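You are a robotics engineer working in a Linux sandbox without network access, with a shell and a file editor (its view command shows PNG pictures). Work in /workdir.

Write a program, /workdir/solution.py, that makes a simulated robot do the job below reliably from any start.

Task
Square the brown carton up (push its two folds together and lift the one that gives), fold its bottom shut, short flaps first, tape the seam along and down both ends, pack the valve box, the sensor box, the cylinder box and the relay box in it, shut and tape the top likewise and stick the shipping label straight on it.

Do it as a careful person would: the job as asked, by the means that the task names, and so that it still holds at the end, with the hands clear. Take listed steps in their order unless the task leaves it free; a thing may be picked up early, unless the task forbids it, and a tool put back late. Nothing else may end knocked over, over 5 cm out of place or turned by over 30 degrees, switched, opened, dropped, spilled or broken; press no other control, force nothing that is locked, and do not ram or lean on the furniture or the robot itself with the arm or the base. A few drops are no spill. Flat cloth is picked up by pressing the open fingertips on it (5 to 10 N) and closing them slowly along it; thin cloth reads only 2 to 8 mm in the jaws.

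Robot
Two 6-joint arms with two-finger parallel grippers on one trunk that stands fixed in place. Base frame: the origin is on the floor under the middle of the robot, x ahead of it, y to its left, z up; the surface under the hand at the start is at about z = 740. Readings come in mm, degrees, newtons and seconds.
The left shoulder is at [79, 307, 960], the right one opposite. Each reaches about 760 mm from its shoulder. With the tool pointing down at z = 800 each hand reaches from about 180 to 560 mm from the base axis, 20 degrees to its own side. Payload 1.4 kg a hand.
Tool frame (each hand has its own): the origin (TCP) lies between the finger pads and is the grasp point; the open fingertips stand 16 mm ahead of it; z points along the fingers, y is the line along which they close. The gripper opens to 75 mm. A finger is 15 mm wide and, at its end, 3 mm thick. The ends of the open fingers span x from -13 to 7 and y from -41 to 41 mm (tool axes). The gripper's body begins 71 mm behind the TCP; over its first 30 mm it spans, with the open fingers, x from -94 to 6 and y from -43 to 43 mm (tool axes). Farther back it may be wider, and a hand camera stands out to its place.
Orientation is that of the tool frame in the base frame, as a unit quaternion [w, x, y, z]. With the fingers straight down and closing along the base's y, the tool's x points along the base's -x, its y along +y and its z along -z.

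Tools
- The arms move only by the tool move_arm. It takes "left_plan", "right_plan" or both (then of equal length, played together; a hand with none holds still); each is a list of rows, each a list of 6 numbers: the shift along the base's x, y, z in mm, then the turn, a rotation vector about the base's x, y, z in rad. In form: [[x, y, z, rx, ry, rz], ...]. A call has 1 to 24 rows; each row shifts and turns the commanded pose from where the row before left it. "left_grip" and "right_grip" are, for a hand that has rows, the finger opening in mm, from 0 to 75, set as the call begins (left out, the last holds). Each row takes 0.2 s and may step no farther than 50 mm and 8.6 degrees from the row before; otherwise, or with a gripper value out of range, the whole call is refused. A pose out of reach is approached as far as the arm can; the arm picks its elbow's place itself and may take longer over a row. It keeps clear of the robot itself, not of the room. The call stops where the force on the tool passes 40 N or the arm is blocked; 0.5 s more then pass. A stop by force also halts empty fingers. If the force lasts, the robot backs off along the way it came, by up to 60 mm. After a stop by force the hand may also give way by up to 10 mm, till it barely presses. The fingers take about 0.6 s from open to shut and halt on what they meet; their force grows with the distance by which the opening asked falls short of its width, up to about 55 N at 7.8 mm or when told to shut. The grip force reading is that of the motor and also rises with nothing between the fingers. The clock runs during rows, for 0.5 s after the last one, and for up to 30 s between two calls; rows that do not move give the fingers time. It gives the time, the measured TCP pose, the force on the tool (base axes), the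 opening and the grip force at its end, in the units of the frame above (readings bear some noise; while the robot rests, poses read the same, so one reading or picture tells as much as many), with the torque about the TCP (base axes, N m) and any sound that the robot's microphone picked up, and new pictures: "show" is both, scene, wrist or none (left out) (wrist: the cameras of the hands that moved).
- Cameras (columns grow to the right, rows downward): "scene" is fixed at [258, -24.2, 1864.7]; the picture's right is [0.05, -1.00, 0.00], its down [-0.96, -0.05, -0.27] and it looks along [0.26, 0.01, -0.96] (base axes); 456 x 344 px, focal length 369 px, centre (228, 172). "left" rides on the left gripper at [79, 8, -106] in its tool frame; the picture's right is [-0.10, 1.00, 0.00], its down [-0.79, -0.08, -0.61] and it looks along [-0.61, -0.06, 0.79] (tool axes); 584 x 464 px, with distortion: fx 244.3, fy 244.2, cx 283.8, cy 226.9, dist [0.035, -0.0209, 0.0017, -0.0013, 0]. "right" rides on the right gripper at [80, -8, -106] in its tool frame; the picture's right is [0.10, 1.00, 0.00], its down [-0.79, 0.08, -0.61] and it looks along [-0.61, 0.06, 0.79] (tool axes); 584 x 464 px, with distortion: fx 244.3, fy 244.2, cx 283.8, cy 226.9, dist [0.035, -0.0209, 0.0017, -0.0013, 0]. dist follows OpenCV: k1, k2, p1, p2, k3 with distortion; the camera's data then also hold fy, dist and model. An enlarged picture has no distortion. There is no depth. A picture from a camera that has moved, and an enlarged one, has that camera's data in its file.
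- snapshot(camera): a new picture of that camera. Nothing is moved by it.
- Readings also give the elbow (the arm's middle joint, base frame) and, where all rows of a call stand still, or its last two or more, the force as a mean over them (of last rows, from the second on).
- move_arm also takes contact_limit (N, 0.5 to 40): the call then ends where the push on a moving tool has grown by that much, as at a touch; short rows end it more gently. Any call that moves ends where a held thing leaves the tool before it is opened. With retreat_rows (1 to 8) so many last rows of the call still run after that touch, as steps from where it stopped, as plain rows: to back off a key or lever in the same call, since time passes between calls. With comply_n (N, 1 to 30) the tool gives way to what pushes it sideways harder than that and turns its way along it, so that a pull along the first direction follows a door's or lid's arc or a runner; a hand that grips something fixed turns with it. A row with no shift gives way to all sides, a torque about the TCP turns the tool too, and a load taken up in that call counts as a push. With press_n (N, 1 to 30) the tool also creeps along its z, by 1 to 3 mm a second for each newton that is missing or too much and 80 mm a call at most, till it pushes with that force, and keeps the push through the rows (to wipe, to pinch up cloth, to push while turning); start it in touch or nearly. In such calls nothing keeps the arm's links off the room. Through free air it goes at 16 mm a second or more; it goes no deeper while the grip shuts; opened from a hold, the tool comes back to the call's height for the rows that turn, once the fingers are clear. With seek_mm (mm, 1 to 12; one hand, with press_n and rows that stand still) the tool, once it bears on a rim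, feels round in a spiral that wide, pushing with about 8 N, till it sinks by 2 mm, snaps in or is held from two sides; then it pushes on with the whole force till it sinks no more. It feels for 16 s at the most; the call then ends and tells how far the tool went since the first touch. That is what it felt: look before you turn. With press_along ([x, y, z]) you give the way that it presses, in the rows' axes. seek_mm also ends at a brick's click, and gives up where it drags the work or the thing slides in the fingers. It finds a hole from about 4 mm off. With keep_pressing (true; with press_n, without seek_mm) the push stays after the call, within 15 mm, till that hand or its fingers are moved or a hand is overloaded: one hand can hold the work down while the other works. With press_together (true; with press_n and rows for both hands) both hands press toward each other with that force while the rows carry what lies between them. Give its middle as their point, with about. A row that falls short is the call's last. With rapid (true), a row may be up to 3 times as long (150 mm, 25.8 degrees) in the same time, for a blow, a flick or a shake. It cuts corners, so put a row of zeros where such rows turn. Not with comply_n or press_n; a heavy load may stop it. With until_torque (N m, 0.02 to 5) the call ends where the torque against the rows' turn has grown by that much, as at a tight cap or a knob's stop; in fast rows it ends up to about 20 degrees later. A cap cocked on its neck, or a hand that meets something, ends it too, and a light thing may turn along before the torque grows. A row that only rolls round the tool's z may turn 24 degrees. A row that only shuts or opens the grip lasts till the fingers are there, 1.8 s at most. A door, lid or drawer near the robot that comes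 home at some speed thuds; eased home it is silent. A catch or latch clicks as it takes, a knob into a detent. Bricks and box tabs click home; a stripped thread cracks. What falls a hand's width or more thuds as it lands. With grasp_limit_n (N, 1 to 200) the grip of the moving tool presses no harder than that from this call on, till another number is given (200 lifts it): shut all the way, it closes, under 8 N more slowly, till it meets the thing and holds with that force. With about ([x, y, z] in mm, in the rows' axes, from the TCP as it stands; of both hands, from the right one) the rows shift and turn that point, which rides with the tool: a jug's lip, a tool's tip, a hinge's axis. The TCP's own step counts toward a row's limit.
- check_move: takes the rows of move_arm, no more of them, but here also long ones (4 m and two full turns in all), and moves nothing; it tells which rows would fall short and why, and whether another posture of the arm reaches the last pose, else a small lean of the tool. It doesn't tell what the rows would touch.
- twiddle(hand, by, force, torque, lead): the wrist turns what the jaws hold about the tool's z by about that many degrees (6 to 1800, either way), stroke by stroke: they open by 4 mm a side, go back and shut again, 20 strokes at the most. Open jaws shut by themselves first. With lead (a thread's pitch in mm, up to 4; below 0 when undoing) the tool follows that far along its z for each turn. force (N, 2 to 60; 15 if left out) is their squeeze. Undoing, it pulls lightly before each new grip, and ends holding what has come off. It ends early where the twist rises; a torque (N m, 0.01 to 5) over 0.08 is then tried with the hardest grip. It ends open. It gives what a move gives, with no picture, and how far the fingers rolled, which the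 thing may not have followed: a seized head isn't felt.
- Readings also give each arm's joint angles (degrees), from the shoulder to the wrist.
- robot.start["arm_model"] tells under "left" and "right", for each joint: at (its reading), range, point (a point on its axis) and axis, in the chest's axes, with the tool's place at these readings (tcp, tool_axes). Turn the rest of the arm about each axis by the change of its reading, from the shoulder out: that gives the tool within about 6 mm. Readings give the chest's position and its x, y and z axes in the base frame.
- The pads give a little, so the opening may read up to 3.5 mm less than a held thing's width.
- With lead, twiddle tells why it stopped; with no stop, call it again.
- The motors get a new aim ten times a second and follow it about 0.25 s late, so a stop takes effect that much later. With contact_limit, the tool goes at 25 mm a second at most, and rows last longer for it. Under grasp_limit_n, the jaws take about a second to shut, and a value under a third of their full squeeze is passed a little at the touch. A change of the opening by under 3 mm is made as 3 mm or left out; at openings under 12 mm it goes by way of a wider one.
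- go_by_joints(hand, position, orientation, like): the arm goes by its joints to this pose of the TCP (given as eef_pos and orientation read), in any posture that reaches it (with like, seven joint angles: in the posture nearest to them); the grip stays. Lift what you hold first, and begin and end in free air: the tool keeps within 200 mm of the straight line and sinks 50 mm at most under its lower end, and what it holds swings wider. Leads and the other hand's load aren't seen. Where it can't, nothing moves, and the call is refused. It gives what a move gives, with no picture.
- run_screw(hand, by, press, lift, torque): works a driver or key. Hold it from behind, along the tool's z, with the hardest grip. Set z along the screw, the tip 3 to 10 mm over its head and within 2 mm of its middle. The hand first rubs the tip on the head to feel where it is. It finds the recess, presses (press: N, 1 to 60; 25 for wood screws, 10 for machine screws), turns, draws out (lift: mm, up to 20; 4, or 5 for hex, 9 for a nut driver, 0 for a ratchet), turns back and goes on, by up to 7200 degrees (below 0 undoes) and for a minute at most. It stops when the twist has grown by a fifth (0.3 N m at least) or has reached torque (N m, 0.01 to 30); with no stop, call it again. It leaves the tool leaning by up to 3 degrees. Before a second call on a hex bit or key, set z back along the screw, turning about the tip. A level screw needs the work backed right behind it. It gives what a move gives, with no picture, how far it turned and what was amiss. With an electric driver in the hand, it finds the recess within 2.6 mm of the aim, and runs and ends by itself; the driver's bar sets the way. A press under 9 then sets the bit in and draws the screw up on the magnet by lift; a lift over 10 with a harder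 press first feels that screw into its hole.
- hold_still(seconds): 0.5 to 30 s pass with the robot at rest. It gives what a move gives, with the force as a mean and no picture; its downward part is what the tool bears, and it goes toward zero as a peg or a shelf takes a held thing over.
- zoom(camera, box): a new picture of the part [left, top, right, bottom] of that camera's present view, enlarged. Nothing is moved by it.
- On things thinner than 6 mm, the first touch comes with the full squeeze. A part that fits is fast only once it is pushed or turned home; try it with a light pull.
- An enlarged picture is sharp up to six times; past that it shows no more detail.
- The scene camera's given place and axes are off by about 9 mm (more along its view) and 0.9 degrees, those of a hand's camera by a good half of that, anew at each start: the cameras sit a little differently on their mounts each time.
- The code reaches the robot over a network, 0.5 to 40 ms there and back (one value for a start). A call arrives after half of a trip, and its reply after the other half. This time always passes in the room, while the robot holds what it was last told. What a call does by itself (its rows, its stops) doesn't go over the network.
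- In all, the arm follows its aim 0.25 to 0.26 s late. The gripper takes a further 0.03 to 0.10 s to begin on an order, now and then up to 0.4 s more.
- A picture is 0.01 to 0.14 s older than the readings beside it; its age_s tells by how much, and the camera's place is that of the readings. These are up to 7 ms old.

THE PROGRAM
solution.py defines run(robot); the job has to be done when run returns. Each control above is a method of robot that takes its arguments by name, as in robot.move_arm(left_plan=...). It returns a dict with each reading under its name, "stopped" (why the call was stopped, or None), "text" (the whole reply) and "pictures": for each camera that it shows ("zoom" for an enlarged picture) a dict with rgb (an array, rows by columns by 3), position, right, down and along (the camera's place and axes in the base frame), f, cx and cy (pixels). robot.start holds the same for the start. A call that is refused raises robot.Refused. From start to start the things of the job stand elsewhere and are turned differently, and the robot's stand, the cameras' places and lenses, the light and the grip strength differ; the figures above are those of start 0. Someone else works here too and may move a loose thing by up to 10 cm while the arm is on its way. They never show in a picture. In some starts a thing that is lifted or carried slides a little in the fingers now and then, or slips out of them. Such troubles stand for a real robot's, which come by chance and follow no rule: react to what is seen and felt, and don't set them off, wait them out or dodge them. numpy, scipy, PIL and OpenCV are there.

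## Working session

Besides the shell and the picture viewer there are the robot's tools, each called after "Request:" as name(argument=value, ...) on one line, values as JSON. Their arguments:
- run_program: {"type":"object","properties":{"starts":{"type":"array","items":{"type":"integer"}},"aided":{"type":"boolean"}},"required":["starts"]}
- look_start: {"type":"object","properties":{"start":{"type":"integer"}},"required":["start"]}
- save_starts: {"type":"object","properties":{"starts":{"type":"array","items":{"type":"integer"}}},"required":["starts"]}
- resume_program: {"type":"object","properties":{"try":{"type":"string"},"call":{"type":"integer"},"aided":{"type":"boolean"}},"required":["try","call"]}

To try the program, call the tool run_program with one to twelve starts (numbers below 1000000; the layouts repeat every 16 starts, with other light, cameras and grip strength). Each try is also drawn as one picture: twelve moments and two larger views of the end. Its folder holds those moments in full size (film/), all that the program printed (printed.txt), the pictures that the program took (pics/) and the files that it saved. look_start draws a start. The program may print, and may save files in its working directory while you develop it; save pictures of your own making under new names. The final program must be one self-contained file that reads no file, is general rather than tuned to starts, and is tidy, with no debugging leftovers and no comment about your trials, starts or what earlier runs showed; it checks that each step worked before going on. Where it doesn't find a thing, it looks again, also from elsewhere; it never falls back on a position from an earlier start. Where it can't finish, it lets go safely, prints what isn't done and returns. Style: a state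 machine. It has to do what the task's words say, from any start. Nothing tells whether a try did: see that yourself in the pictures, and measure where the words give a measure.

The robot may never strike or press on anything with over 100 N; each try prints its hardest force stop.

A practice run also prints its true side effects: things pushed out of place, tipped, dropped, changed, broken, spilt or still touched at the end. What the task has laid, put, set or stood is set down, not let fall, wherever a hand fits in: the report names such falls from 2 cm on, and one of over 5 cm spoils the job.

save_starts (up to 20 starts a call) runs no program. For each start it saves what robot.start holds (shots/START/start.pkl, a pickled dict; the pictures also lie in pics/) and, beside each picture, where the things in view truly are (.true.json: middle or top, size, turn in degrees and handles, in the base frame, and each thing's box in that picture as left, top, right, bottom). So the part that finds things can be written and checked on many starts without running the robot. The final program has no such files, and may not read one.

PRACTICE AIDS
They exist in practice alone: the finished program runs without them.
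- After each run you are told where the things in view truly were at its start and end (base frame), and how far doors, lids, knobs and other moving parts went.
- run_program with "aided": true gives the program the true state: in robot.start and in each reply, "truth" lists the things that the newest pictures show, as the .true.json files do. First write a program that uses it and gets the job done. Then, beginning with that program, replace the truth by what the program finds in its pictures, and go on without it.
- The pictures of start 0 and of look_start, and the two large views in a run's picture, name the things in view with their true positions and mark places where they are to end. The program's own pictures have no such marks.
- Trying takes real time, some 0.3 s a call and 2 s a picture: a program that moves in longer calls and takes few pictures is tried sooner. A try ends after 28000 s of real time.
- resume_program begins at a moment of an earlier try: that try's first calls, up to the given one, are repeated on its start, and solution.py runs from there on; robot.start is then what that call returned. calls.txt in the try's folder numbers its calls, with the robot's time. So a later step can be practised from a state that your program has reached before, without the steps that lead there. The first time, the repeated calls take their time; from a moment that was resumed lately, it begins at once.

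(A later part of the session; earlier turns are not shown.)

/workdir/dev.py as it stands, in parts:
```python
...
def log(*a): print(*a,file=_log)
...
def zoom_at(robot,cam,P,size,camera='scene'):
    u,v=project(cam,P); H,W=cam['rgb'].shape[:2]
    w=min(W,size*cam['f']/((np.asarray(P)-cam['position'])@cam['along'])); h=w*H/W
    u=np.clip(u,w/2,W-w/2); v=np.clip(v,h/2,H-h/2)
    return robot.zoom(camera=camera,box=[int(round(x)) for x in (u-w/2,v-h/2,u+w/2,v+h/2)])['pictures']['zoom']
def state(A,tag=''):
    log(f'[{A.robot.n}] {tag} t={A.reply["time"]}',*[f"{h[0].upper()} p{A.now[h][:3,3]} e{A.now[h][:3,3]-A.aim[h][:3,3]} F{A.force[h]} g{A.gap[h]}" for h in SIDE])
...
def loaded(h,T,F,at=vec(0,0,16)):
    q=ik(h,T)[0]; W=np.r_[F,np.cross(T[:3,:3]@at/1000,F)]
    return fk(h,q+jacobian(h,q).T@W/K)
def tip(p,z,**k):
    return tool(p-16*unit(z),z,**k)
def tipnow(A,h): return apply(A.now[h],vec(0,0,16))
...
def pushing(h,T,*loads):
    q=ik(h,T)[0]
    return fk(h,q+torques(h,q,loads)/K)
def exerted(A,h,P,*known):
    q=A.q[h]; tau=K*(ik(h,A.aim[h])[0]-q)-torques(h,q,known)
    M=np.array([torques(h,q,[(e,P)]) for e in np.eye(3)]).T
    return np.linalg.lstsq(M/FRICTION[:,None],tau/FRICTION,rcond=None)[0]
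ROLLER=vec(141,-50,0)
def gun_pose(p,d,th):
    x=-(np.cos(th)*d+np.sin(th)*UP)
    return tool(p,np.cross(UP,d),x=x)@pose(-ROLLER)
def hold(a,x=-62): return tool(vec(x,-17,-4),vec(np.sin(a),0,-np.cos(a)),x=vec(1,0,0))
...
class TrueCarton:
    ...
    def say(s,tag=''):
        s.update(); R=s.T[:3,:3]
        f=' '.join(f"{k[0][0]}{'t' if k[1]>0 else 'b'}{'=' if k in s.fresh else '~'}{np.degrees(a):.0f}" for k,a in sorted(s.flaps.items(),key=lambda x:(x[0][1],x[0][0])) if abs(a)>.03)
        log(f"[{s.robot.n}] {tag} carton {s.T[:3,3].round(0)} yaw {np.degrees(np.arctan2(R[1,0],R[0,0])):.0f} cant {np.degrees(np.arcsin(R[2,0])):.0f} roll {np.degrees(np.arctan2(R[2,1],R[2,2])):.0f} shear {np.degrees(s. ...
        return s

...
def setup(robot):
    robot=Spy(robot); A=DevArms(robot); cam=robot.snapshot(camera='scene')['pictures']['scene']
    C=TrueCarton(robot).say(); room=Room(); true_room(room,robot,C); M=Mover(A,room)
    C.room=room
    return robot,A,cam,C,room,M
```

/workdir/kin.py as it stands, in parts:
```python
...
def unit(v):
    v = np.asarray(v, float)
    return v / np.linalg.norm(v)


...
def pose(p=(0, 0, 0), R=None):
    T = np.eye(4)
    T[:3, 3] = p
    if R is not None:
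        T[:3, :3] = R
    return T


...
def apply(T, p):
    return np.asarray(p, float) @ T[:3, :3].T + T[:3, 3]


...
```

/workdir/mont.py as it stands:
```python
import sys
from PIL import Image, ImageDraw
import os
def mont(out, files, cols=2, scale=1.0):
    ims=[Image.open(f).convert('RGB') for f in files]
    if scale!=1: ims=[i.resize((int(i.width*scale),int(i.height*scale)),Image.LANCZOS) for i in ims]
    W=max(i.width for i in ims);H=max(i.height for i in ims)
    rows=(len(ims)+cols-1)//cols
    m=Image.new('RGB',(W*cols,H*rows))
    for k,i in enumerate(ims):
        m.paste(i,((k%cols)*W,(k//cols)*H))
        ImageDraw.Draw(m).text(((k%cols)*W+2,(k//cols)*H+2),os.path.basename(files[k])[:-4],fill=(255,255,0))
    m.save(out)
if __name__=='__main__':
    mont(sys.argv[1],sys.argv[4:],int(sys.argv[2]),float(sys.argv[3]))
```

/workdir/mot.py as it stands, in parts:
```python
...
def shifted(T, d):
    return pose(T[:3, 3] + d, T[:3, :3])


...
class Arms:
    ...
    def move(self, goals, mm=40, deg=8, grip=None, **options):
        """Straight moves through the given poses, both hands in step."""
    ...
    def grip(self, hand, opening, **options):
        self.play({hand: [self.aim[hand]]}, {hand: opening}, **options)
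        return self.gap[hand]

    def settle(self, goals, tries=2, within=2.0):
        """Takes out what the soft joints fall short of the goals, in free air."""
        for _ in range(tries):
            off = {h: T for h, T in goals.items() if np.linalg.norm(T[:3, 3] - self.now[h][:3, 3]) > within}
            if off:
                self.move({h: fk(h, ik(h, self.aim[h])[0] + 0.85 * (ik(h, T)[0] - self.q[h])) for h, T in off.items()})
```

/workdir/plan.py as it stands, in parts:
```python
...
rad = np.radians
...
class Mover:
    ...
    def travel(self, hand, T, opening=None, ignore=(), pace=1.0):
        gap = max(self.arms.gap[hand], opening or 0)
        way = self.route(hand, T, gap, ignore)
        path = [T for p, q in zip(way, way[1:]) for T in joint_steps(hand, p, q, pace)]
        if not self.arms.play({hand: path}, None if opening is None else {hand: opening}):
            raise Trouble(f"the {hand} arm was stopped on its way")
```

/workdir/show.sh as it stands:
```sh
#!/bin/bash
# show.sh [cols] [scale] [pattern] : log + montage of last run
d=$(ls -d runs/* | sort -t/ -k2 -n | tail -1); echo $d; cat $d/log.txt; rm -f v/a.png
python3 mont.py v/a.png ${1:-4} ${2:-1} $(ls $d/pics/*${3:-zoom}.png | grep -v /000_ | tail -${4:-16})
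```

Request:
resume_program(try="035_start5", call=100, aided=true)

```text
start 5: the program crashed; ended at 145 s after 15 calls; force stops 0; side effects: pk carton back bottom is still touched; picture: runs/036_start5/film.png
truly, at the start (base frame, mm): brown carton middle [420.0, -105.0, 742.0], turned -90.0 degrees; valve box middle [462.0, 112.0, 758.0], turned 30.0 degrees; brown carton inside top [375.0, -105.0, 818.0], turned -90.0 degrees; sensor box middle [295.0, 196.0, 754.0], turned 174.0 degrees; cylinder box middle [303.0, 260.0, 756.0], turned 0.0 degrees; relay box middle [389.0, 335.0, 757.0], turned -121.0 degrees; shipping label middle [565.0, 110.0, 815.0], turned -90.0 degrees; brown carton left bottom flap middle [335.0, -70.0, 748.0], turned to 0.0 degrees (shut 90.0, open 0.0); brown carton front bottom flap middle [331.0, -105.0, 742.0], turned to 0.0 degrees (shut 90.0, open 0.0); brown carton left wall middle [420.0, -70.0, 748.0], turned to 2.0 degrees (shut 90.0, open 0.0); brown carton back bottom flap middle [331.0, -255.0, 751.0], turned to 0.0 degrees (shut 90.0, open 0.0); brown carton left top flap middle [505.0, -70.0, 748.0], turned to 0.0 degrees (shut 90.0, open 0.0); brown carton front top flap middle [509.0, -105.0, 742.0], turned to 0.0 degrees (shut 90.0, open 0.0); brown carton back wall middle [420.0, -255.0, 751.0], turned to 178.0 degrees (shut 90.0, open 0.0); label feeder middle [596.0, 110.0, 777.0], turned -90.0 degrees; brown carton back top flap middle [509.0, -255.0, 751.0], turned to 0.0 degrees (shut 90.0, open 0.0)
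truly, at the end (base frame, mm): brown carton middle [302.0, -311.0, 861.0], turned -12.0 degrees; valve box middle [468.0, 103.0, 758.0], turned 42.0 degrees; sensor box middle [295.0, 196.0, 754.0], turned 174.0 degrees; cylinder box middle [303.0, 260.0, 756.0], turned 0.0 degrees; relay box middle [389.0, 335.0, 757.0], turned -121.0 degrees; shipping label middle [565.0, 110.0, 815.0], turned -90.0 degrees; brown carton back bottom flap middle [333.0, -196.0, 991.0], turned to 2.3 degrees (shut 90.0, open 0.0); brown carton right bottom flap middle [390.0, -267.0, 927.0], turned to 92.5 degrees (shut 90.0, open 0.0); brown carton front bottom flap middle [301.0, -313.0, 945.0], turned to 35.9 degrees (shut 90.0, open 0.0); brown carton back wall middle [339.0, -169.0, 906.0], turned to 92.6 degrees (shut 90.0, open 0.0); brown carton left bottom flap middle [245.0, -238.0, 922.0], turned to 98.7 degrees (shut 90.0, open 0.0); brown carton right wall middle [430.0, -263.0, 884.0], turned to 87.4 degrees (shut 90.0, open 0.0); brown carton left wall middle [211.0, -216.0, 884.0], turned to 87.4 degrees (shut 90.0, open 0.0); brown carton back top flap middle [344.0, -142.0, 822.0], turned to -1.2 degrees (shut 90.0, open 0.0); brown carton right top flap middle [435.0, -238.0, 802.0], turned to -0.0 degrees (shut 90.0, open 0.0); brown carton front top flap middle [308.0, -284.0, 776.0], turned to 1.5 degrees (shut 90.0, open 0.0)
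truly, parts that move: brown carton left bottom flap turns from 90 (shut) to 0 (open) degrees: 0 at the start, 0 to 172 on the way, 98.7 at the end; brown carton front bottom flap turns from 90 (shut) to 0 (open) degrees: 0 at the start, -1.4 to 75.6 on the way, 35.9 at the end; brown carton left wall turns from 90 (shut) to 0 (open) degrees: 2 at the start, 2 to 87.8 on the way, 87.4 at the end; brown carton back bottom flap turns from 90 (shut) to 0 (open) degrees: 0 at the start, -1.4 to 15.1 on the way, 2.3 at the end; brown carton left top flap turns from 90 (shut) to 0 (open) degrees: 0 at the start, 0 to 1 on the way, 1 at the end; brown carton front top flap turns from 90 (shut) to 0 (open) degrees: 0 at the start, 0 to 7.2 on the way, 1.5 at the end; brown carton back wall turns from 90 (shut) to 0 (open) degrees: 178 at the start, 92.2 to 178 on the way, 92.6 at the end; brown carton back top flap turns from 90 (shut) to 0 (open) degrees: 0 at the start, -1.2 to 1.5 on the way, -1.2 at the end
Traceback (most recent call last):
  File "solution.py", line 21, in run
    go(F)
    ~~^^^
  File "solution.py", line 16, in go
    A.move({'left':loaded('left',L(a),-F*(-np.cos(a)*n+np.sin(a)*UP)),'right':loaded('right',R(b),-F*(np.cos(b)*n+np.sin(b)*UP))},mm=8); C.say(f'{F}')
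    ~~~~~~^^^^^^^^^^^^^^^^^^^^^^^^^^^^^^^^^^^^^^^^^^^^^^^^^^^^^^^^^^^^^^^^^^^^^^^^^^^^^^^^^^^^^^^^^^^^^^^^^^^^^^^^^^^^^^^^^^^^^^^^^^^^^
  File "/workdir/mot.py", line 89, in move
    return self.play(paths, grip, **options)
           ~~~~~~~~~^^^^^^^^^^^^^^^^^^^^^^^^
  File "/workdir/dev.py", line 72, in play
    if m<-0.02 and m<ik(h,s.aim[h])[1]-.02: raise ValueError(f'{h} cannot reach {T[:3,3]} z {T[:3,2]} q {np.degrees(q)}')
                                            ^^^^^^^^^^^^^^^^^^^^^^^^^^^^^^^^^^^^^^^^^^^^^^^^^^^^^^^^^^^^^^^^^^^^^^^^^^^^^
ValueError: right cannot reach [ 317.1 -270.1  980.8] z [-0.1  0.7 -0.7] q [ -12.7    5.3  104.3   89.2   46.9 -119.2]
```

```bash
cd /workdir; ./show.sh 3 1
```

```text
runs/036_start5
resumed 0.8000000000000522 /workdir/runs/035_start5/aims.pkl
[1]  carton [440. -84. 866.] yaw 125 cant -0 roll -180 shear 87 lb=99 rb=92
[3] 0 carton [440. -84. 866.] yaw 125 cant -0 roll -180 shear 87 lb=99 rb=92
    F [ 1.3 -0.4  0.8] [ 0.3 -0.3 -0.5] tips [  6.8 -83.2  51.4] [ 7.  86.2 62.6]
[4] 2 carton [439. -84. 866.] yaw 125 cant -0 roll -180 shear 87 lb=99 rb=92
    F [0.5 1.2 0.5] [ 0.3 -1.5 -0.3] tips [  7.6 -79.2  54.4] [ 5.2 82.2 64.4]
[5] 4 carton [437. -86. 866.] yaw 126 cant -0 roll 180 shear 87 bb=5 fb=6 lb=99 rb=92
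    F [0.6 2.7 0.6] [ 0.5 -2.7  0.2] tips [  6.8 -74.3  53.9] [ 5.3 77.2 65.4]
[6] 5 carton [435. -87. 866.] yaw 126 cant -0 roll -180 shear 87 bb=7 fb=10 lb=99 rb=92
    F [0.6 3.8 0.5] [ 0.6 -3.6 -0. ] tips [  7.4 -72.   53.5] [ 4.5 71.5 65. ]
[7] 6 carton [434. -88. 866.] yaw 127 cant -0 roll 180 shear 87 bb=10 fb=13 lb=99 rb=92
    F [ 0.4  4.9 -0. ] [ 0.7 -4.8 -0.7] tips [  6.9 -70.6  53.4] [ 4.7 67.4 64.8]
[8] 7 carton [434. -88. 866.] yaw 126 cant -0 roll 180 shear 87 bb=12 fb=15 lb=99 rb=92
    F [ 0.4  6.  -0.7] [ 0.7 -5.5 -0.9] tips [  6.5 -68.5  53.7] [ 4.4 64.1 63.9]
[9] 8 carton [431. -90. 866.] yaw 127 cant -0 roll 180 shear 87 bb=13 fb=20 lb=99 rb=92
    F [ 0.6  6.7 -1. ] [ 0.5 -6.  -0.8] tips [  7.4 -64.2  53.3] [ 4.6 61.8 62.6]
[10] 9 carton [425. -95. 867.] yaw 129 cant -0 roll -180 shear 87 bb=14 fb=27 lb=99 rb=92
    F [-0.1  7.1 -1.4] [ 0.6 -6.3 -0.9] tips [  8.4 -58.4  53. ] [ 4.8 57.6 59.4]
[11] 10 carton [ 412. -106.  866.] yaw 133 cant 0 roll -180 shear 87 bb=14 fb=42 lb=99 rb=92 ft=2
    F [-0.1  6.9 -1.6] [ 1.  -6.2 -1.2] tips [ 11.2 -48.7  52.5] [ 1.9 50.6 52.8]
[12] 11 carton [ 396. -120.  866.] yaw 139 cant 0 roll 180 shear 87 bb=15 fb=56 lb=99 rb=92 ft=4
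    F [-0.6  7.1 -2.1] [ 0.9 -6.5 -3.7] tips [ 15.3 -43.1  52. ] [ 5.2 42.8 41.5]
[13] 12 carton [ 369. -145.  866.] yaw 152 cant 0 roll 180 shear 87 bb=13 fb=76 lb=99 rb=92 ft=7
    F [-0.8  5.8 -1.7] [ 0.8 -5.3 -4.5] tips [ 24.2 -28.4  50. ] [ 6.6 38.3 24.6]
[14] 12 carton [ 329. -203.  869.] yaw 168 cant -0 roll 178 shear 87 bb=2 fb=36 lb=99 rb=92
    F [ 0.3 -0.7  1.4] [ 0.8 -0.2 -0.9] tips [32.  -2.9 54.6] [ 8.7 28.3 -0.8]
[15] 12 carton [ 320. -240.  884.] yaw 168 cant 0 roll 163 shear 87 bb=2 fb=36 lb=99 rb=92
    F [ 0.4 -1.   0.9] [0.  0.1 1. ] tips [ 24.3 -11.1  89.6] [ 2.8 19.4 53.1]ls: cannot access 'runs/036_start5/pics/*zoom.png': No such file or directory
Traceback (most recent call last):
  File "/workdir/mont.py", line 15, in <module>
    mont(sys.argv[1],sys.argv[4:],int(sys.argv[2]),float(sys.argv[3]))
    ~~~~^^^^^^^^^^^^^^^^^^^^^^^^^^^^^^^^^^^^^^^^^^^^^^^^^^^^^^^^^^^^^^
  File "/workdir/mont.py", line 7, in mont
    W=max(i.width for i in ims);H=max(i.height for i in ims)
ValueError: max() iterable argument is empty
```

```bash
cd /workdir
cat > solution.py <<'EOF'
import sys; sys.path.insert(0,'/workdir')
from dev import *
def run(robot):
    robot,A,cam,C,room,M=setup(robot)
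    def shot(): zoom_at(robot,cam,vec(420,-90,900),480)
    c=C.T[:3,3].copy(); d=unit(C.T[:3,0]*vec(1,1,0)); n=np.cross(UP,d); top=866+50.7
    def P(side,f,s,r=62):
        return vec(*c[:2],top+r*np.cos(f)+5*np.sin(f))+side*n*(77-r*np.sin(f)+5*np.cos(f))+s*d
    L=lambda f: tip(P(-1,f,0)+9*UP,-UP-.9*d+.35*n,x=d)
    R=lambda f: tip(P(1,f,4),-UP+.3*d-.8*n,x=rz(rad(110))@d)
    def go(f,F):
        a=b=rad(f)
        A.move({'left':loaded('left',L(a),-F*(-np.cos(a)*n+np.sin(a)*UP)),'right':loaded('right',R(b),-F*(np.cos(b)*n+np.sin(b)*UP))},mm=8); C.say(f'{f} {F}')
        B=np.array([d,n,UP]); o=vec(*c[:2],top)
        log('    F',B@exerted(A,'left',tipnow(A,'left')),B@exerted(A,'right',tipnow(A,'right')),'tips',B@(tipnow(A,'left')-o),B@(tipnow(A,'right')-o))
    A.move({'left':L(-.3),'right':R(-.3)})
    for f,F in ((0,0),(15,7),(30,8),(45,8),(60,8),(75,8),(90,8)): go(f,F)
    shot()
    for f,F in ((60,0),(30,0)): go(f,F)
    shot()
    for f,F in ((70,4),(90,8),(100,12),(110,14)): go(f,F)
    shot()
    for f,F in ((80,0),(50,0),(30,0)): go(f,F)
    shot()
EOF
```

```text
(no output)
```

Request:
resume_program(try="032_start5", call=76, aided=true)

```text
start 5: the program crashed; ended at 101 s after 1 calls; force stops 0; side effects: none; picture: runs/037_start5/film.png
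truly, at the start (base frame, mm): brown carton middle [420.0, -105.0, 742.0], turned -90.0 degrees; valve box middle [462.0, 112.0, 758.0], turned 30.0 degrees; brown carton inside top [375.0, -105.0, 818.0], turned -90.0 degrees; sensor box middle [295.0, 196.0, 754.0], turned 174.0 degrees; cylinder box middle [303.0, 260.0, 756.0], turned 0.0 degrees; relay box middle [389.0, 335.0, 757.0], turned -121.0 degrees; shipping label middle [565.0, 110.0, 815.0], turned -90.0 degrees; brown carton left bottom flap middle [335.0, -70.0, 748.0], turned to 0.0 degrees (shut 90.0, open 0.0); brown carton front bottom flap middle [331.0, -105.0, 742.0], turned to 0.0 degrees (shut 90.0, open 0.0); brown carton left wall middle [420.0, -70.0, 748.0], turned to 2.0 degrees (shut 90.0, open 0.0); brown carton back bottom flap middle [331.0, -255.0, 751.0], turned to 0.0 degrees (shut 90.0, open 0.0); brown carton left top flap middle [505.0, -70.0, 748.0], turned to 0.0 degrees (shut 90.0, open 0.0); brown carton front top flap middle [509.0, -105.0, 742.0], turned to 0.0 degrees (shut 90.0, open 0.0); brown carton back wall middle [420.0, -255.0, 751.0], turned to 178.0 degrees (shut 90.0, open 0.0); label feeder middle [596.0, 110.0, 777.0], turned -90.0 degrees; brown carton back top flap middle [509.0, -255.0, 751.0], turned to 0.0 degrees (shut 90.0, open 0.0)
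truly, at the end (base frame, mm): brown carton middle [360.0, -133.0, 866.0], turned -60.0 degrees; valve box middle [468.0, 103.0, 758.0], turned 42.0 degrees; brown carton inside top [426.0, -94.0, 911.0], turned -60.0 degrees; sensor box middle [295.0, 196.0, 754.0], turned 174.0 degrees; cylinder box middle [303.0, 260.0, 756.0], turned 0.0 degrees; relay box middle [389.0, 335.0, 757.0], turned -121.0 degrees; shipping label middle [565.0, 110.0, 815.0], turned -90.0 degrees; brown carton back bottom flap middle [497.0, -60.0, 955.0], turned to -1.5 degrees (shut 90.0, open 0.0); brown carton front bottom flap middle [359.0, -133.0, 955.0], turned to -1.5 degrees (shut 90.0, open 0.0); brown carton back wall middle [496.0, -61.0, 866.0], turned to 92.6 degrees (shut 90.0, open 0.0); brown carton left bottom flap middle [389.0, -34.0, 915.0], turned to 87.2 degrees (shut 90.0, open 0.0); brown carton right bottom flap middle [467.0, -161.0, 925.0], turned to 72.8 degrees (shut 90.0, open 0.0); brown carton left wall middle [372.0, 0.0, 866.0], turned to 87.4 degrees (shut 90.0, open 0.0); brown carton right wall middle [484.0, -193.0, 866.0], turned to 87.4 degrees (shut 90.0, open 0.0); brown carton back top flap middle [495.0, -62.0, 778.0], turned to 1.7 degrees (shut 90.0, open 0.0); brown carton front top flap middle [360.0, -132.0, 778.0], turned to 0.3 degrees (shut 90.0, open 0.0)
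truly, parts that move: brown carton left bottom flap turns from 90 (shut) to 0 (open) degrees: 0 at the start, 0 to 87.2 on the way, 87.2 at the end; brown carton front bottom flap turns from 90 (shut) to 0 (open) degrees: 0 at the start, -1.5 to 0 on the way, -1.5 at the end; brown carton left wall turns from 90 (shut) to 0 (open) degrees: 2 at the start, 2 to 87.4 on the way, 87.4 at the end; brown carton back bottom flap turns from 90 (shut) to 0 (open) degrees: 0 at the start, -1.5 to 0 on the way, -1.5 at the end; brown carton left top flap turns from 90 (shut) to 0 (open) degrees: 0 at the start, 0 to 1 on the way, 1 at the end; brown carton front top flap turns from 90 (shut) to 0 (open) degrees: 0 at the start, 0 to 0.3 on the way, 0.3 at the end; brown carton back wall turns from 90 (shut) to 0 (open) degrees: 178 at the start, 92.6 to 178 on the way, 92.6 at the end; brown carton back top flap turns from 90 (shut) to 0 (open) degrees: 0 at the start, 0 to 1.7 on the way, 1.7 at the end
Traceback (most recent call last):
  File "solution.py", line 16, in run
    A.move({'left':L(-.3),'right':R(-.3)})
    ~~~~~~^^^^^^^^^^^^^^^^^^^^^^^^^^^^^^^^
  File "/workdir/mot.py", line 89, in move
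    return self.play(paths, grip, **options)
           ~~~~~~~~~^^^^^^^^^^^^^^^^^^^^^^^^
  File "/workdir/dev.py", line 72, in play
    if m<-0.02 and m<ik(h,s.aim[h])[1]-.02: raise ValueError(f'{h} cannot reach {T[:3,3]} z {T[:3,2]} q {np.degrees(q)}')
                                            ^^^^^^^^^^^^^^^^^^^^^^^^^^^^^^^^^^^^^^^^^^^^^^^^^^^^^^^^^^^^^^^^^^^^^^^^^^^^^
ValueError: left cannot reach [512.6 -35.4 995. ] z [ 0.1 -0.7 -0.7] q [ 28.1  62.1  13.8  73.9  56.4 -15.2]
```

```bash
cd /workdir; ./show.sh 4 1
```

```text
runs/037_start5
resumed 0.2000000000000206 /workdir/runs/032_start5/aims.pkl
[1]  carton [428. -97. 866.] yaw 120 cant -0 roll -180 shear 87 lb=87 rb=73ls: cannot access 'runs/037_start5/pics/*zoom.png': No such file or directory
Traceback (most recent call last):
  File "/workdir/mont.py", line 15, in <module>
    mont(sys.argv[1],sys.argv[4:],int(sys.argv[2]),float(sys.argv[3]))
    ~~~~^^^^^^^^^^^^^^^^^^^^^^^^^^^^^^^^^^^^^^^^^^^^^^^^^^^^^^^^^^^^^^
  File "/workdir/mont.py", line 7, in mont
    W=max(i.width for i in ims);H=max(i.height for i in ims)
ValueError: max() iterable argument is empty
```

```bash
cd /workdir; sed -i 's/-UP-.9\*d+.35\*n/-UP-1.3*d+.3*n/; s/L(-.3)/L(-.15)/; s/R(-.3)/R(-.15)/' solution.py
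```

```text
(no output)
```

Request:
resume_program(try="032_start5", call=76, aided=true)

```text
start 5: the program ran to its end; ended at 137 s after 22 calls; force stops 0; side effects: pk carton back bottom is still touched; pk carton front bottom is still touched; picture: runs/038_start5/film.png
truly, at the start (base frame, mm): brown carton middle [420.0, -105.0, 742.0], turned -90.0 degrees; valve box middle [462.0, 112.0, 758.0], turned 30.0 degrees; brown carton inside top [375.0, -105.0, 818.0], turned -90.0 degrees; sensor box middle [295.0, 196.0, 754.0], turned 174.0 degrees; cylinder box middle [303.0, 260.0, 756.0], turned 0.0 degrees; relay box middle [389.0, 335.0, 757.0], turned -121.0 degrees; shipping label middle [565.0, 110.0, 815.0], turned -90.0 degrees; brown carton left bottom flap middle [335.0, -70.0, 748.0], turned to 0.0 degrees (shut 90.0, open 0.0); brown carton front bottom flap middle [331.0, -105.0, 742.0], turned to 0.0 degrees (shut 90.0, open 0.0); brown carton left wall middle [420.0, -70.0, 748.0], turned to 2.0 degrees (shut 90.0, open 0.0); brown carton back bottom flap middle [331.0, -255.0, 751.0], turned to 0.0 degrees (shut 90.0, open 0.0); brown carton left top flap middle [505.0, -70.0, 748.0], turned to 0.0 degrees (shut 90.0, open 0.0); brown carton front top flap middle [509.0, -105.0, 742.0], turned to 0.0 degrees (shut 90.0, open 0.0); brown carton back wall middle [420.0, -255.0, 751.0], turned to 178.0 degrees (shut 90.0, open 0.0); label feeder middle [596.0, 110.0, 777.0], turned -90.0 degrees; brown carton back top flap middle [509.0, -255.0, 751.0], turned to 0.0 degrees (shut 90.0, open 0.0)
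truly, at the end (base frame, mm): brown carton middle [368.0, -142.0, 869.0], turned -53.0 degrees; valve box middle [468.0, 103.0, 758.0], turned 42.0 degrees; brown carton inside top [430.0, -95.0, 912.0], turned -53.0 degrees; sensor box middle [295.0, 196.0, 754.0], turned 174.0 degrees; cylinder box middle [303.0, 260.0, 756.0], turned 0.0 degrees; relay box middle [389.0, 335.0, 757.0], turned -121.0 degrees; shipping label middle [565.0, 110.0, 815.0], turned -90.0 degrees; brown carton front bottom flap middle [374.0, -137.0, 957.0], turned to 9.2 degrees (shut 90.0, open 0.0); brown carton back bottom flap middle [487.0, -52.0, 954.0], turned to 9.6 degrees (shut 90.0, open 0.0); brown carton left bottom flap middle [385.0, -35.0, 925.0], turned to 74.1 degrees (shut 90.0, open 0.0); brown carton back wall middle [491.0, -49.0, 866.0], turned to 90.0 degrees (shut 90.0, open 0.0); brown carton right bottom flap middle [476.0, -155.0, 925.0], turned to 73.3 degrees (shut 90.0, open 0.0); brown carton left wall middle [362.0, -6.0, 867.0], turned to 90.0 degrees (shut 90.0, open 0.0); brown carton right wall middle [497.0, -184.0, 867.0], turned to 90.0 degrees (shut 90.0, open 0.0); brown carton front top flap middle [367.0, -143.0, 780.0], turned to 0.5 degrees (shut 90.0, open 0.0); brown carton back top flap middle [486.0, -53.0, 778.0], turned to 6.9 degrees (shut 90.0, open 0.0)
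truly, parts that move: brown carton left bottom flap turns from 90 (shut) to 0 (open) degrees: 0 at the start, 0 to 87.2 on the way, 74.1 at the end; brown carton front bottom flap turns from 90 (shut) to 0 (open) degrees: 0 at the start, -1.5 to 10.6 on the way, 9.2 at the end; brown carton left wall turns from 90 (shut) to 0 (open) degrees: 2 at the start, 2 to 90 on the way, 90 at the end; brown carton back bottom flap turns from 90 (shut) to 0 (open) degrees: 0 at the start, -1.5 to 10.6 on the way, 9.6 at the end; brown carton left top flap turns from 90 (shut) to 0 (open) degrees: 0 at the start, -0.1 to 1 on the way, -0.1 at the end; brown carton front top flap turns from 90 (shut) to 0 (open) degrees: 0 at the start, -14.6 to 0.7 on the way, 0.5 at the end; brown carton back wall turns from 90 (shut) to 0 (open) degrees: 178 at the start, 90 to 178 on the way, 90 at the end; brown carton back top flap turns from 90 (shut) to 0 (open) degrees: 0 at the start, 0 to 19 on the way, 6.9 at the end
```

```bash
cd /workdir; ./show.sh 4 1
```

```text
runs/038_start5
resumed 0.2000000000000206 /workdir/runs/032_start5/aims.pkl
[1]  carton [428. -97. 866.] yaw 120 cant -0 roll -180 shear 87 lb=87 rb=73
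[3] 0 0 carton [427. -97. 867.] yaw 120 cant -0 roll 180 shear 87 lb=87 rb=73
    F [ 0.4 -0.2  0.7] [-0.  -0.1 -0.3] tips [  1.5 -83.5  60.4] [ 6.  85.  61.9]
[4] 15 7 carton [427. -98. 866.] yaw 120 cant -0 roll -180 shear 90 bb=9 fb=10 lb=75 rb=73 bt=2
    F [ 0.2  6.8 -1. ] [ 0.6 -7.5 -2.1] tips [  2.7 -69.2  59.2] [ 3.9 71.6 59. ]
[5] 30 8 carton [428. -98. 866.] yaw 120 cant 0 roll -180 shear 90 bb=10 fb=9 lb=74 rb=73 bt=3
    F [-0.2  8.7 -4. ] [ 0.2 -8.8 -2.3] tips [  2.7 -68.1  58.4] [ 6.2 75.5 38.2]
[6] 45 8 carton [431. -96. 866.] yaw 120 cant 0 roll -180 shear 90 bb=10 fb=10 lb=74 rb=73 bt=5 ft=-3
    F [-2.1  9.4 -7.1] [  1.1 -11.9 -10. ] tips [  2.1 -72.9  58.1] [ 6.6 72.1 35.9]
[7] 60 8 carton [437. -93. 866.] yaw 120 cant 0 roll -180 shear 90 bb=10 fb=10 lb=74 rb=74 bt=10 ft=-8
    F [-4.6  9.6 -9.9] [  2.  -13.7 -16.3] tips [  1.8 -81.4  56.2] [ 6.9 66.  31. ]
[8] 75 8 carton [445. -88. 864.] yaw 120 cant 0 roll -180 shear 90 bb=10 fb=10 lb=74 rb=74 bt=17 ft=-15
    F [ -6.2   9.4 -12.3] [  2.  -12.6 -18.5] tips [  1.5 -92.5  53.9] [ 8.2 59.3 18.6]
[9] 90 8 carton [449. -87. 864.] yaw 120 cant 0 roll -179 shear 90 bb=10 fb=10 lb=74 rb=74 bt=19 ft=-9
    F [ -9.    7.8 -14.6] [  2.6 -12.4 -21.8] tips [  -0.3 -100.8   53. ] [ 7.6 55.7  7.2]
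[11] 60 0 carton [444. -90. 866.] yaw 123 cant -0 roll -180 shear 90 bb=10 fb=10 lb=75 rb=75 bt=11 ft=-2
    F [-2.1  8.  -2.5] [ 0.7 -6.2 -1.4] tips [  2.1 -90.9  59. ] [ 4.1 64.3 15.3]
[12] 30 0 carton [437. -96. 869.] yaw 125 cant 0 roll 179 shear 90 bb=9 fb=9 lb=74 rb=75 bt=6 ft=-2
    F [0.4 4.2 0.4] [ 0.9 -2.7  1.7] tips [  2.7 -77.3  64.8] [ 2.  70.4 40.3]
[14] 70 4 carton [445. -90. 865.] yaw 124 cant -0 roll -179 shear 90 bb=10 fb=10 lb=74 rb=75 bt=14 ft=-7
    F [-5.9  8.5 -8.5] [  1.9 -10.3 -11.3] tips [  1.1 -89.2  58.2] [ 4.6 59.8 18.4]
[15] 90 8 carton [451. -86. 864.] yaw 124 cant -0 roll -179 shear 90 bb=11 fb=11 lb=75 rb=75 bt=19 ft=-11
    F [ -9.8   7.4 -15.3] [  2.9 -12.7 -21.8] tips [  0.5 -98.3  53.5] [ 5.  54.7  7.6]
   [16] move_arm: stopped in row 6 (left hand): the arm was blocked (hand on something outside); the commanded pose is now the measured one
[16] 100 12 carton [456. -85. 866.] yaw 124 cant 0 roll -180 shear 89 bb=6 fb=8 lb=75 rb=73 bt~19
    F [-0.2  0.  -0.1] [ 0.1 -0.1 -0.1] tips [  -5.  -118.7   61.3] [ 6.5 63.5 -2.7]
   [17] move_arm: stopped in row 23 (left hand): the arm was blocked (hand on something outside); the commanded pose is now the measured one
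[17] 110 14 carton [470. -77. 866.] yaw 124 cant 0 roll -178 shear 90 bb=4 fb=9 lb=75 rb=73 bt~19
    F [-0.2 -0.1 -0.1] [-0.   0.1  0.1] tips [  -7.8 -142.6   62.6] [  6.6  45.1 -14.4]
   [19] move_arm: stopped in row 16 (left hand): the arm was blocked (hand on something outside); the commanded pose is now the measured one
[19] 80 0 carton [469. -79. 866.] yaw 126 cant 0 roll -180 shear 88 bb=3 fb=3 lb=74 rb=73 bt~19
    F [0.1 0.  0.1] [0. 0. 0.] tips [  -9.9 -130.2   68.9] [  4.4  73.1 -13.2]
[20] 50 0 carton [444. -91. 867.] yaw 130 cant 0 roll -179 shear 90 bb=9 fb=10 lb=74 rb=73 bt~19
    F [-1.4  6.4 -2. ] [ 0.1 -2.2  5.6] tips [ -2.4 -86.8  66.1] [ 3.2 67.1 12.6]
[21] 30 0 carton [429. -95. 867.] yaw 127 cant -0 roll -179 shear 90 bb=10 fb=9 lb=74 rb=73 bt=7
    F [ 0.3  3.  -0.1] [ 0.2 -1.6  4.5] tips [ -0.8 -74.   66.6] [ 4.  74.5 32.5]
```

```bash
cd /workdir; sed -i 's/-UP-1.3\*d+.3\*n/-UP-1.3*d+.2*n/' solution.py
```

```text
(no output)
```

Request:
resume_program(try="035_start5", call=100, aided=true)

```text
start 5: the program ran to its end; ended at 156 s after 22 calls; force stops 0; side effects: none; picture: runs/039_start5/film.png
truly, at the start (base frame, mm): brown carton middle [420.0, -105.0, 742.0], turned -90.0 degrees; valve box middle [462.0, 112.0, 758.0], turned 30.0 degrees; brown carton inside top [375.0, -105.0, 818.0], turned -90.0 degrees; sensor box middle [295.0, 196.0, 754.0], turned 174.0 degrees; cylinder box middle [303.0, 260.0, 756.0], turned 0.0 degrees; relay box middle [389.0, 335.0, 757.0], turned -121.0 degrees; shipping label middle [565.0, 110.0, 815.0], turned -90.0 degrees; brown carton left bottom flap middle [335.0, -70.0, 748.0], turned to 0.0 degrees (shut 90.0, open 0.0); brown carton front bottom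 flap middle [331.0, -105.0, 742.0], turned to 0.0 degrees (shut 90.0, open 0.0); brown carton left wall middle [420.0, -70.0, 748.0], turned to 2.0 degrees (shut 90.0, open 0.0); brown carton back bottom flap middle [331.0, -255.0, 751.0], turned to 0.0 degrees (shut 90.0, open 0.0); brown carton left top flap middle [505.0, -70.0, 748.0], turned to 0.0 degrees (shut 90.0, open 0.0); brown carton front top flap middle [509.0, -105.0, 742.0], turned to 0.0 degrees (shut 90.0, open 0.0); brown carton back wall middle [420.0, -255.0, 751.0], turned to 178.0 degrees (shut 90.0, open 0.0); label feeder middle [596.0, 110.0, 777.0], turned -90.0 degrees; brown carton back top flap middle [509.0, -255.0, 751.0], turned to 0.0 degrees (shut 90.0, open 0.0)
truly, at the end (base frame, mm): brown carton middle [381.0, -122.0, 866.0], turned -55.0 degrees; valve box middle [468.0, 103.0, 758.0], turned 42.0 degrees; sensor box middle [295.0, 196.0, 754.0], turned 174.0 degrees; cylinder box middle [303.0, 260.0, 756.0], turned 0.0 degrees; relay box middle [389.0, 335.0, 757.0], turned -121.0 degrees; shipping label middle [565.0, 110.0, 815.0], turned -90.0 degrees; brown carton front bottom flap middle [406.0, -105.0, 941.0], turned to 52.0 degrees (shut 90.0, open 0.0); brown carton back bottom flap middle [486.0, -57.0, 940.0], turned to 52.5 degrees (shut 90.0, open 0.0); brown carton left bottom flap middle [402.0, -21.0, 907.0], turned to 98.8 degrees (shut 90.0, open 0.0); brown carton back wall middle [511.0, -40.0, 866.0], turned to 92.6 degrees (shut 90.0, open 0.0); brown carton right bottom flap middle [489.0, -140.0, 912.0], turned to 92.5 degrees (shut 90.0, open 0.0); brown carton left wall middle [382.0, 11.0, 866.0], turned to 87.4 degrees (shut 90.0, open 0.0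); brown carton right wall middle [510.0, -172.0, 866.0], turned to 87.4 degrees (shut 90.0, open 0.0); brown carton front top flap middle [382.0, -121.0, 778.0], turned to 2.1 degrees (shut 90.0, open 0.0); brown carton back top flap middle [510.0, -40.0, 778.0], turned to 1.0 degrees (shut 90.0, open 0.0); brown carton right top flap middle [510.0, -173.0, 782.0], turned to -0.0 degrees (shut 90.0, open 0.0)
truly, parts that move: brown carton left bottom flap turns from 90 (shut) to 0 (open) degrees: 0 at the start, 0 to 99 on the way, 98.8 at the end; brown carton front bottom flap turns from 90 (shut) to 0 (open) degrees: 0 at the start, -1.4 to 90.5 on the way, 52 at the end; brown carton left wall turns from 90 (shut) to 0 (open) degrees: 2 at the start, 2 to 87.5 on the way, 87.4 at the end; brown carton back bottom flap turns from 90 (shut) to 0 (open) degrees: 0 at the start, -1.4 to 90.4 on the way, 52.5 at the end; brown carton left top flap turns from 90 (shut) to 0 (open) degrees: 0 at the start, 0 to 0 on the way, 0 at the end; brown carton front top flap turns from 90 (shut) to 0 (open) degrees: 0 at the start, -5.3 to 4.6 on the way, 2.1 at the end; brown carton back wall turns from 90 (shut) to 0 (open) degrees: 178 at the start, 92.5 to 178 on the way, 92.6 at the end; brown carton back top flap turns from 90 (shut) to 0 (open) degrees: 0 at the start, -0.9 to 7 on the way, 1 at the end
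```

```bash
cd /workdir; ./show.sh 4 1
```

```text
runs/039_start5
resumed 0.8000000000000522 /workdir/runs/035_start5/aims.pkl
[1]  carton [440. -84. 866.] yaw 125 cant -0 roll -180 shear 87 lb=99 rb=92
[3] 0 0 carton [440. -84. 867.] yaw 125 cant 0 roll 180 shear 87 lb=99 rb=92
    F [ 1.1 -0.1  0.9] [ 0.2 -0.2 -0.6] tips [  1.2 -85.   60.8] [ 5.6 85.5 62.1]
[4] 15 7 carton [438. -85. 866.] yaw 126 cant -0 roll -180 shear 87 bb=13 fb=16 lb=99 rb=92
    F [ 0.4  5.9 -1. ] [ 0.2 -6.2 -1.2] tips [  2.6 -63.6  59.2] [ 4.6 66.6 60. ]
[5] 30 8 carton [437. -86. 866.] yaw 126 cant -0 roll 180 shear 88 bb=28 fb=31 lb=99 rb=92
    F [ 1.3  6.5 -2.6] [ 0.2 -5.9 -3. ] tips [  2.6 -48.8  53.8] [ 5.4 53.4 53.6]
[6] 45 8 carton [436. -86. 866.] yaw 126 cant 0 roll -180 shear 88 bb=46 fb=44 lb=99 rb=92 ft=2
    F [ 1.3  5.2 -3.8] [ 0.  -5.8 -5.5] tips [  2.6 -34.9  43.7] [ 5.4 42.2 44.1]
[7] 60 8 carton [440. -84. 866.] yaw 126 cant -0 roll -180 shear 88 bb=79 fb=55 lb=99 rb=92 bt=2
    F [ 0.6  1.8 -4.2] [ 0.3 -5.5 -8.3] tips [12.2 -8.2 20.8] [ 6.4 31.4 36.3]
[8] 75 8 carton [440. -83. 866.] yaw 126 cant 0 roll -180 shear 88 bb=90 fb=68 lb=99 rb=92 bt=3 ft=-2
    F [-1.9  1.  -6.5] [  0.5  -5.2 -11.2] tips [16.9 -9.4  6.5] [ 6.  25.3 26. ]
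[9] 90 8 carton [439. -84. 866.] yaw 126 cant 0 roll 180 shear 88 bb=90 fb=90 lb=99 rb=92 bt=2
    F [-0.2 -0.2 -7.5] [  0.4  -2.7 -10.2] tips [  4.6 -15.1   5.5] [ 6.9 23.1  6. ]
[11] 60 0 carton [439. -84. 866.] yaw 126 cant 0 roll 180 shear 87 bb=63 fb=65 lb=99 rb=92 bt=2
    F [ 3.6 -0.   2. ] [-0.2  1.2  2.1] tips [ -1.5 -25.9  37.5] [ 5.9 27.3 30.4]
[12] 30 0 carton [439. -84. 866.] yaw 126 cant -0 roll 180 shear 87 bb=50 fb=48 lb=99 rb=92 bt=2
    F [ 1.1  0.  -0.3] [0.2 1.2 1.4] tips [  0.2 -48.   66.5] [ 4.1 46.5 55.9]
[14] 70 4 carton [438. -85. 866.] yaw 126 cant -0 roll 180 shear 87 bb=76 fb=71 lb=99 rb=92
    F [-0.3  0.6 -2.6] [ 0.5 -3.5 -4.8] tips [  6.5 -14.8  23.1] [ 5.8 31.3 22.4]
[15] 90 8 carton [440. -83. 866.] yaw 126 cant -0 roll -180 shear 87 bb=90 fb=90 lb=99 rb=92 bt=3
    F [-0.7 -0.  -7.7] [  0.9  -4.  -11.4] tips [  7.4 -13.1   5.6] [ 5.5 26.8  5.9]
[16] 100 12 carton [444. -80. 866.] yaw 126 cant 0 roll -180 shear 87 bb=90 fb=90 lb=99 rb=92 bt=7 ft=-5
    F [ -1.4  -0.5 -12.5] [  1.2  -3.9 -18.4] tips [  3.7 -25.    2.8] [ 5.8 23.6  3.9]
   [17] move_arm: stopped in row 5 (left hand): the arm was blocked (hand on something outside); the commanded pose is now the measured one
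[17] 110 14 carton [453. -77. 866.] yaw 125 cant 0 roll -180 shear 87 bb=75 fb=85 lb=99 rb=92 bt=5
    F [-0.6 -0.  -0.3] [-0.   0.2  0.2] tips [-17.8 -50.1  19.9] [ 5.9  9.  13.2]
[19] 80 0 carton [448. -80. 866.] yaw 125 cant 0 roll 180 shear 87 bb=82 fb=78 lb=99 rb=92 ft=5
    F [-0.4  1.1  0.9] [-0.1  0.2 -0.4] tips [  4.4 -23.3  17.5] [ 4.9 15.9 17.9]
[20] 50 0 carton [446. -81. 866.] yaw 125 cant -0 roll -180 shear 87 bb=64 fb=55 lb=99 rb=92 ft=3
    F [-1.2  0.6  2. ] [-1.   1.5  5.5] tips [ 11.8 -31.7  37. ] [ 7.9 43.3 24.7]
[21] 30 0 carton [446. -81. 866.] yaw 125 cant -0 roll -180 shear 87 bb=53 fb=52 lb=99 rb=92 ft=2
    F [-2.6  0.4  1.4] [-0.5  0.6  4.5] tips [ 14.9 -45.2  50.8] [ 6.4 60.6 40. ]
```

```bash
cd /workdir; python3 - <<'EOF'
import json,glob,numpy as np
for f in sorted(glob.glob('runs/*/pics/*.json')):
    if '000_' in f: continue
    j=json.load(open(f)); 
    s=f.split('/')[1]; G={'0':(569,-646),'5':(469,-496),'15':(519,-596)}.get(s.split('start')[1])
    if not G or 'position' not in j: continue
    P=np.array([G[0]+147,G[1]-25,769.])-j['position']; z=P@j['along']
    u=j['cx']+j['f']*(P@j['right'])/z; v=j['cy']+j['f']*(P@j['down'])/z
    if z>0 and 0<u<500 and 0<v<400 and j['f']/z>1.3: print(f,round(u),round(v),round(j['f']/z,1))
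EOF
```

```text
runs/002_start0/pics/006_zoom.json 380 45 1.4
runs/005_start5/pics/003_zoom.json 243 127 1.5
runs/005_start5/pics/006_zoom.json 393 239 2.6
runs/005_start5/pics/008_zoom.json 400 262 2.7
runs/005_start5/pics/011_zoom.json 178 144 2.9
runs/007_start5/pics/023_zoom.json 352 280 1.7
runs/018_start5/pics/005_right.json 256 101 1.4
runs/018_start5/pics/007_zoom.json 227 211 3.4
```

```bash
cd /workdir; python3 mont.py v/a.png 3 1 runs/005_start5/pics/{003,006,008,011}_zoom.png runs/018_start5/pics/007_zoom.png runs/018_start5/pics/005_right.png
```

```text
(no output)
```

View /workdir/v/a.png

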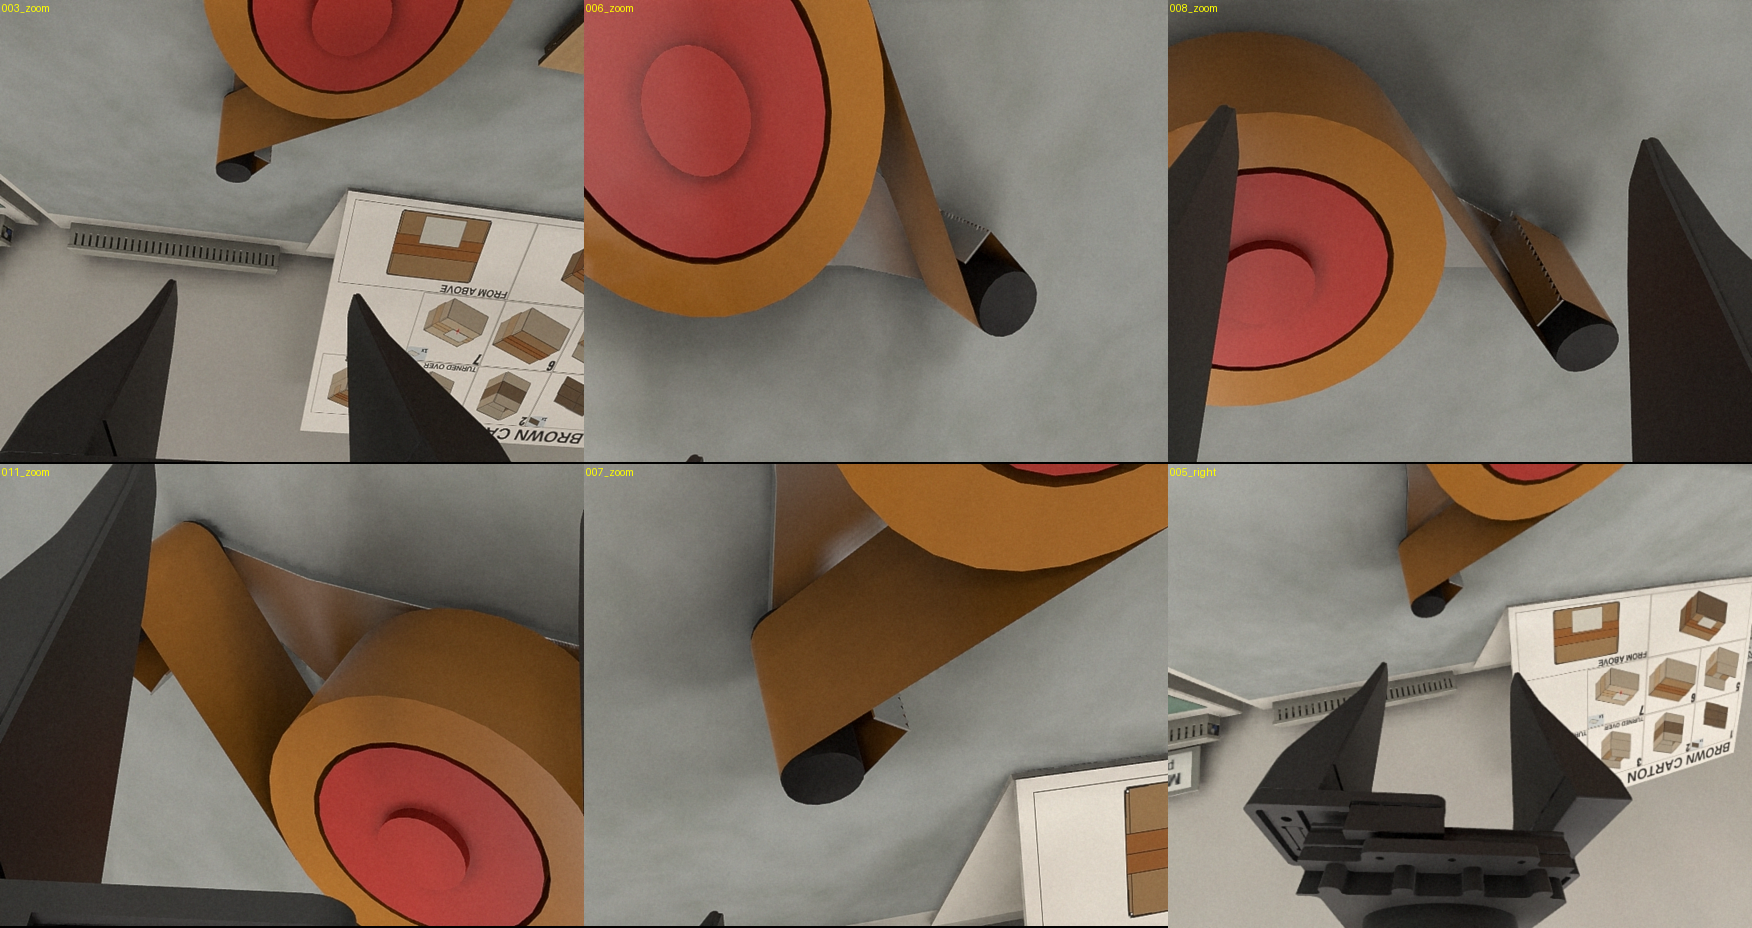

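```bash
cd /workdir; cat >> dev.py <<'EOF'
GUN_BALLS=np.array([[37,9.5,0,58],[141,-50,14,14],[141,-50,-14,14],[129,-23,14,12],[129,-23,-14,12],[105,-25,0,25]]+[[x,-17,0,19] for x in (-140,-115,-90)],float)
class GunTest:
    def __init__(s,robot):
        s.robot,s.A,s.cam,s.C,s.room,s.M=setup(robot); s.H=hold(rad(15)); s.frame(); s.err=vec(0,0,0)
    def frame(s):
        C=s.C; s.d=unit(C.T[:3,0]*vec(1,1,0)); s.n=np.cross(UP,s.d); s.o=C.T[:3,3]+52.5*UP; s.B=np.array([s.d,s.n,UP])
    def held(s): s.room.held['right']=np.column_stack([apply(inv(s.H),GUN_BALLS[:,:3]),GUN_BALLS[:,3]])
    def P(s,*p): return s.o+vec(*p)@s.B
    def cmd(s,p,th,F=(0,0,0)):
        p=s.P(*p)-s.err; Gp=gun_pose(p,s.d,rad(th))
        return pushing('right',Gp@s.H,(3.6*UP,apply(Gp,vec(15,0,0))),(vec(*F)@s.B,p))
    def rep(s,tag):
        A=s.A; Gn=A.now['right']@inv(s.H); p=apply(Gn,ROLLER); F=exerted(A,'right',p,(3.6*UP,apply(Gn,vec(15,0,0)))); t=s.robot.truth['red tape gun']
        s.C.say(tag)
        log('     roller',s.B@(p+s.err-s.o),'F',s.B@F,'th',np.degrees(np.arcsin(-Gn[2,0])).round(1),'gunerr',s.B@(vec(*t['centre'])-Gn[:3,3]),'Ltip',s.B@(tipnow(A,'left')-s.o),'LF',s.B@exerted(A,'left',tipnow(A,'left')))
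        new=set(s.robot.truth)-getattr(s,'names',set(s.robot.truth)); s.names=set(s.robot.truth)
        for k in new: log('NEW',s.robot.truth[k])
    def shot(s,p=(0,0,0),size=420): zoom_at(s.robot,s.cam,s.P(*p),size)
    def left(s,p,t,F=(0,0,0)):
        return loaded('left',tip(s.P(*p),-np.sin(rad(t))*s.d-np.cos(rad(t))*UP,x=s.d),vec(*F)@s.B)
EOF
cat > solution.py <<'EOF'
import sys; sys.path.insert(0,'/workdir')
from dev import *
def run(robot):
    g=GunTest(robot); A,M,C=g.A,g.M,g.C
    A.move({'left':shifted(A.aim['left'],30*UP+40*g.d),'right':shifted(A.aim['right'],20*UP+30*g.n)})
    G=pose(vec(469,-496,769),rz(np.radians(10))); T=G@g.H
    T=pose(T[:3,3]-vec(0,0,4),rz(np.radians(14))@T[:3,:3])
    if ik('right',T)[1]<0: T=pose(T[:3,3],rz(np.radians(-28))@T[:3,:3])
    M.travel('right',shifted(T,vec(0,0,90)),70)
    A.move({'right':T},mm=20); A.grip('right',0); state(A)
    A.move({'right':shifted(T,vec(0,0,120))},mm=25); g.held()
    M.travel('left',g.left((60,0,70),45),56); A.settle({'left':g.left((60,0,70),45)},1)
    A.move({'left':g.left((60,0,35),45,(0,0,-5))},mm=10); C.say('touch')
    A.move({'left':g.left((60,0,2),45,(0,0,-16))},mm=10,grip={'left':30}); C.say('held')
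    M.travel('right',g.cmd((-165,0,-30),50)); g.rep('near'); g.shot()
    g.robot.snapshot(camera='left'); g.robot.snapshot(camera='right')
EOF
```

```text
(no output)
```

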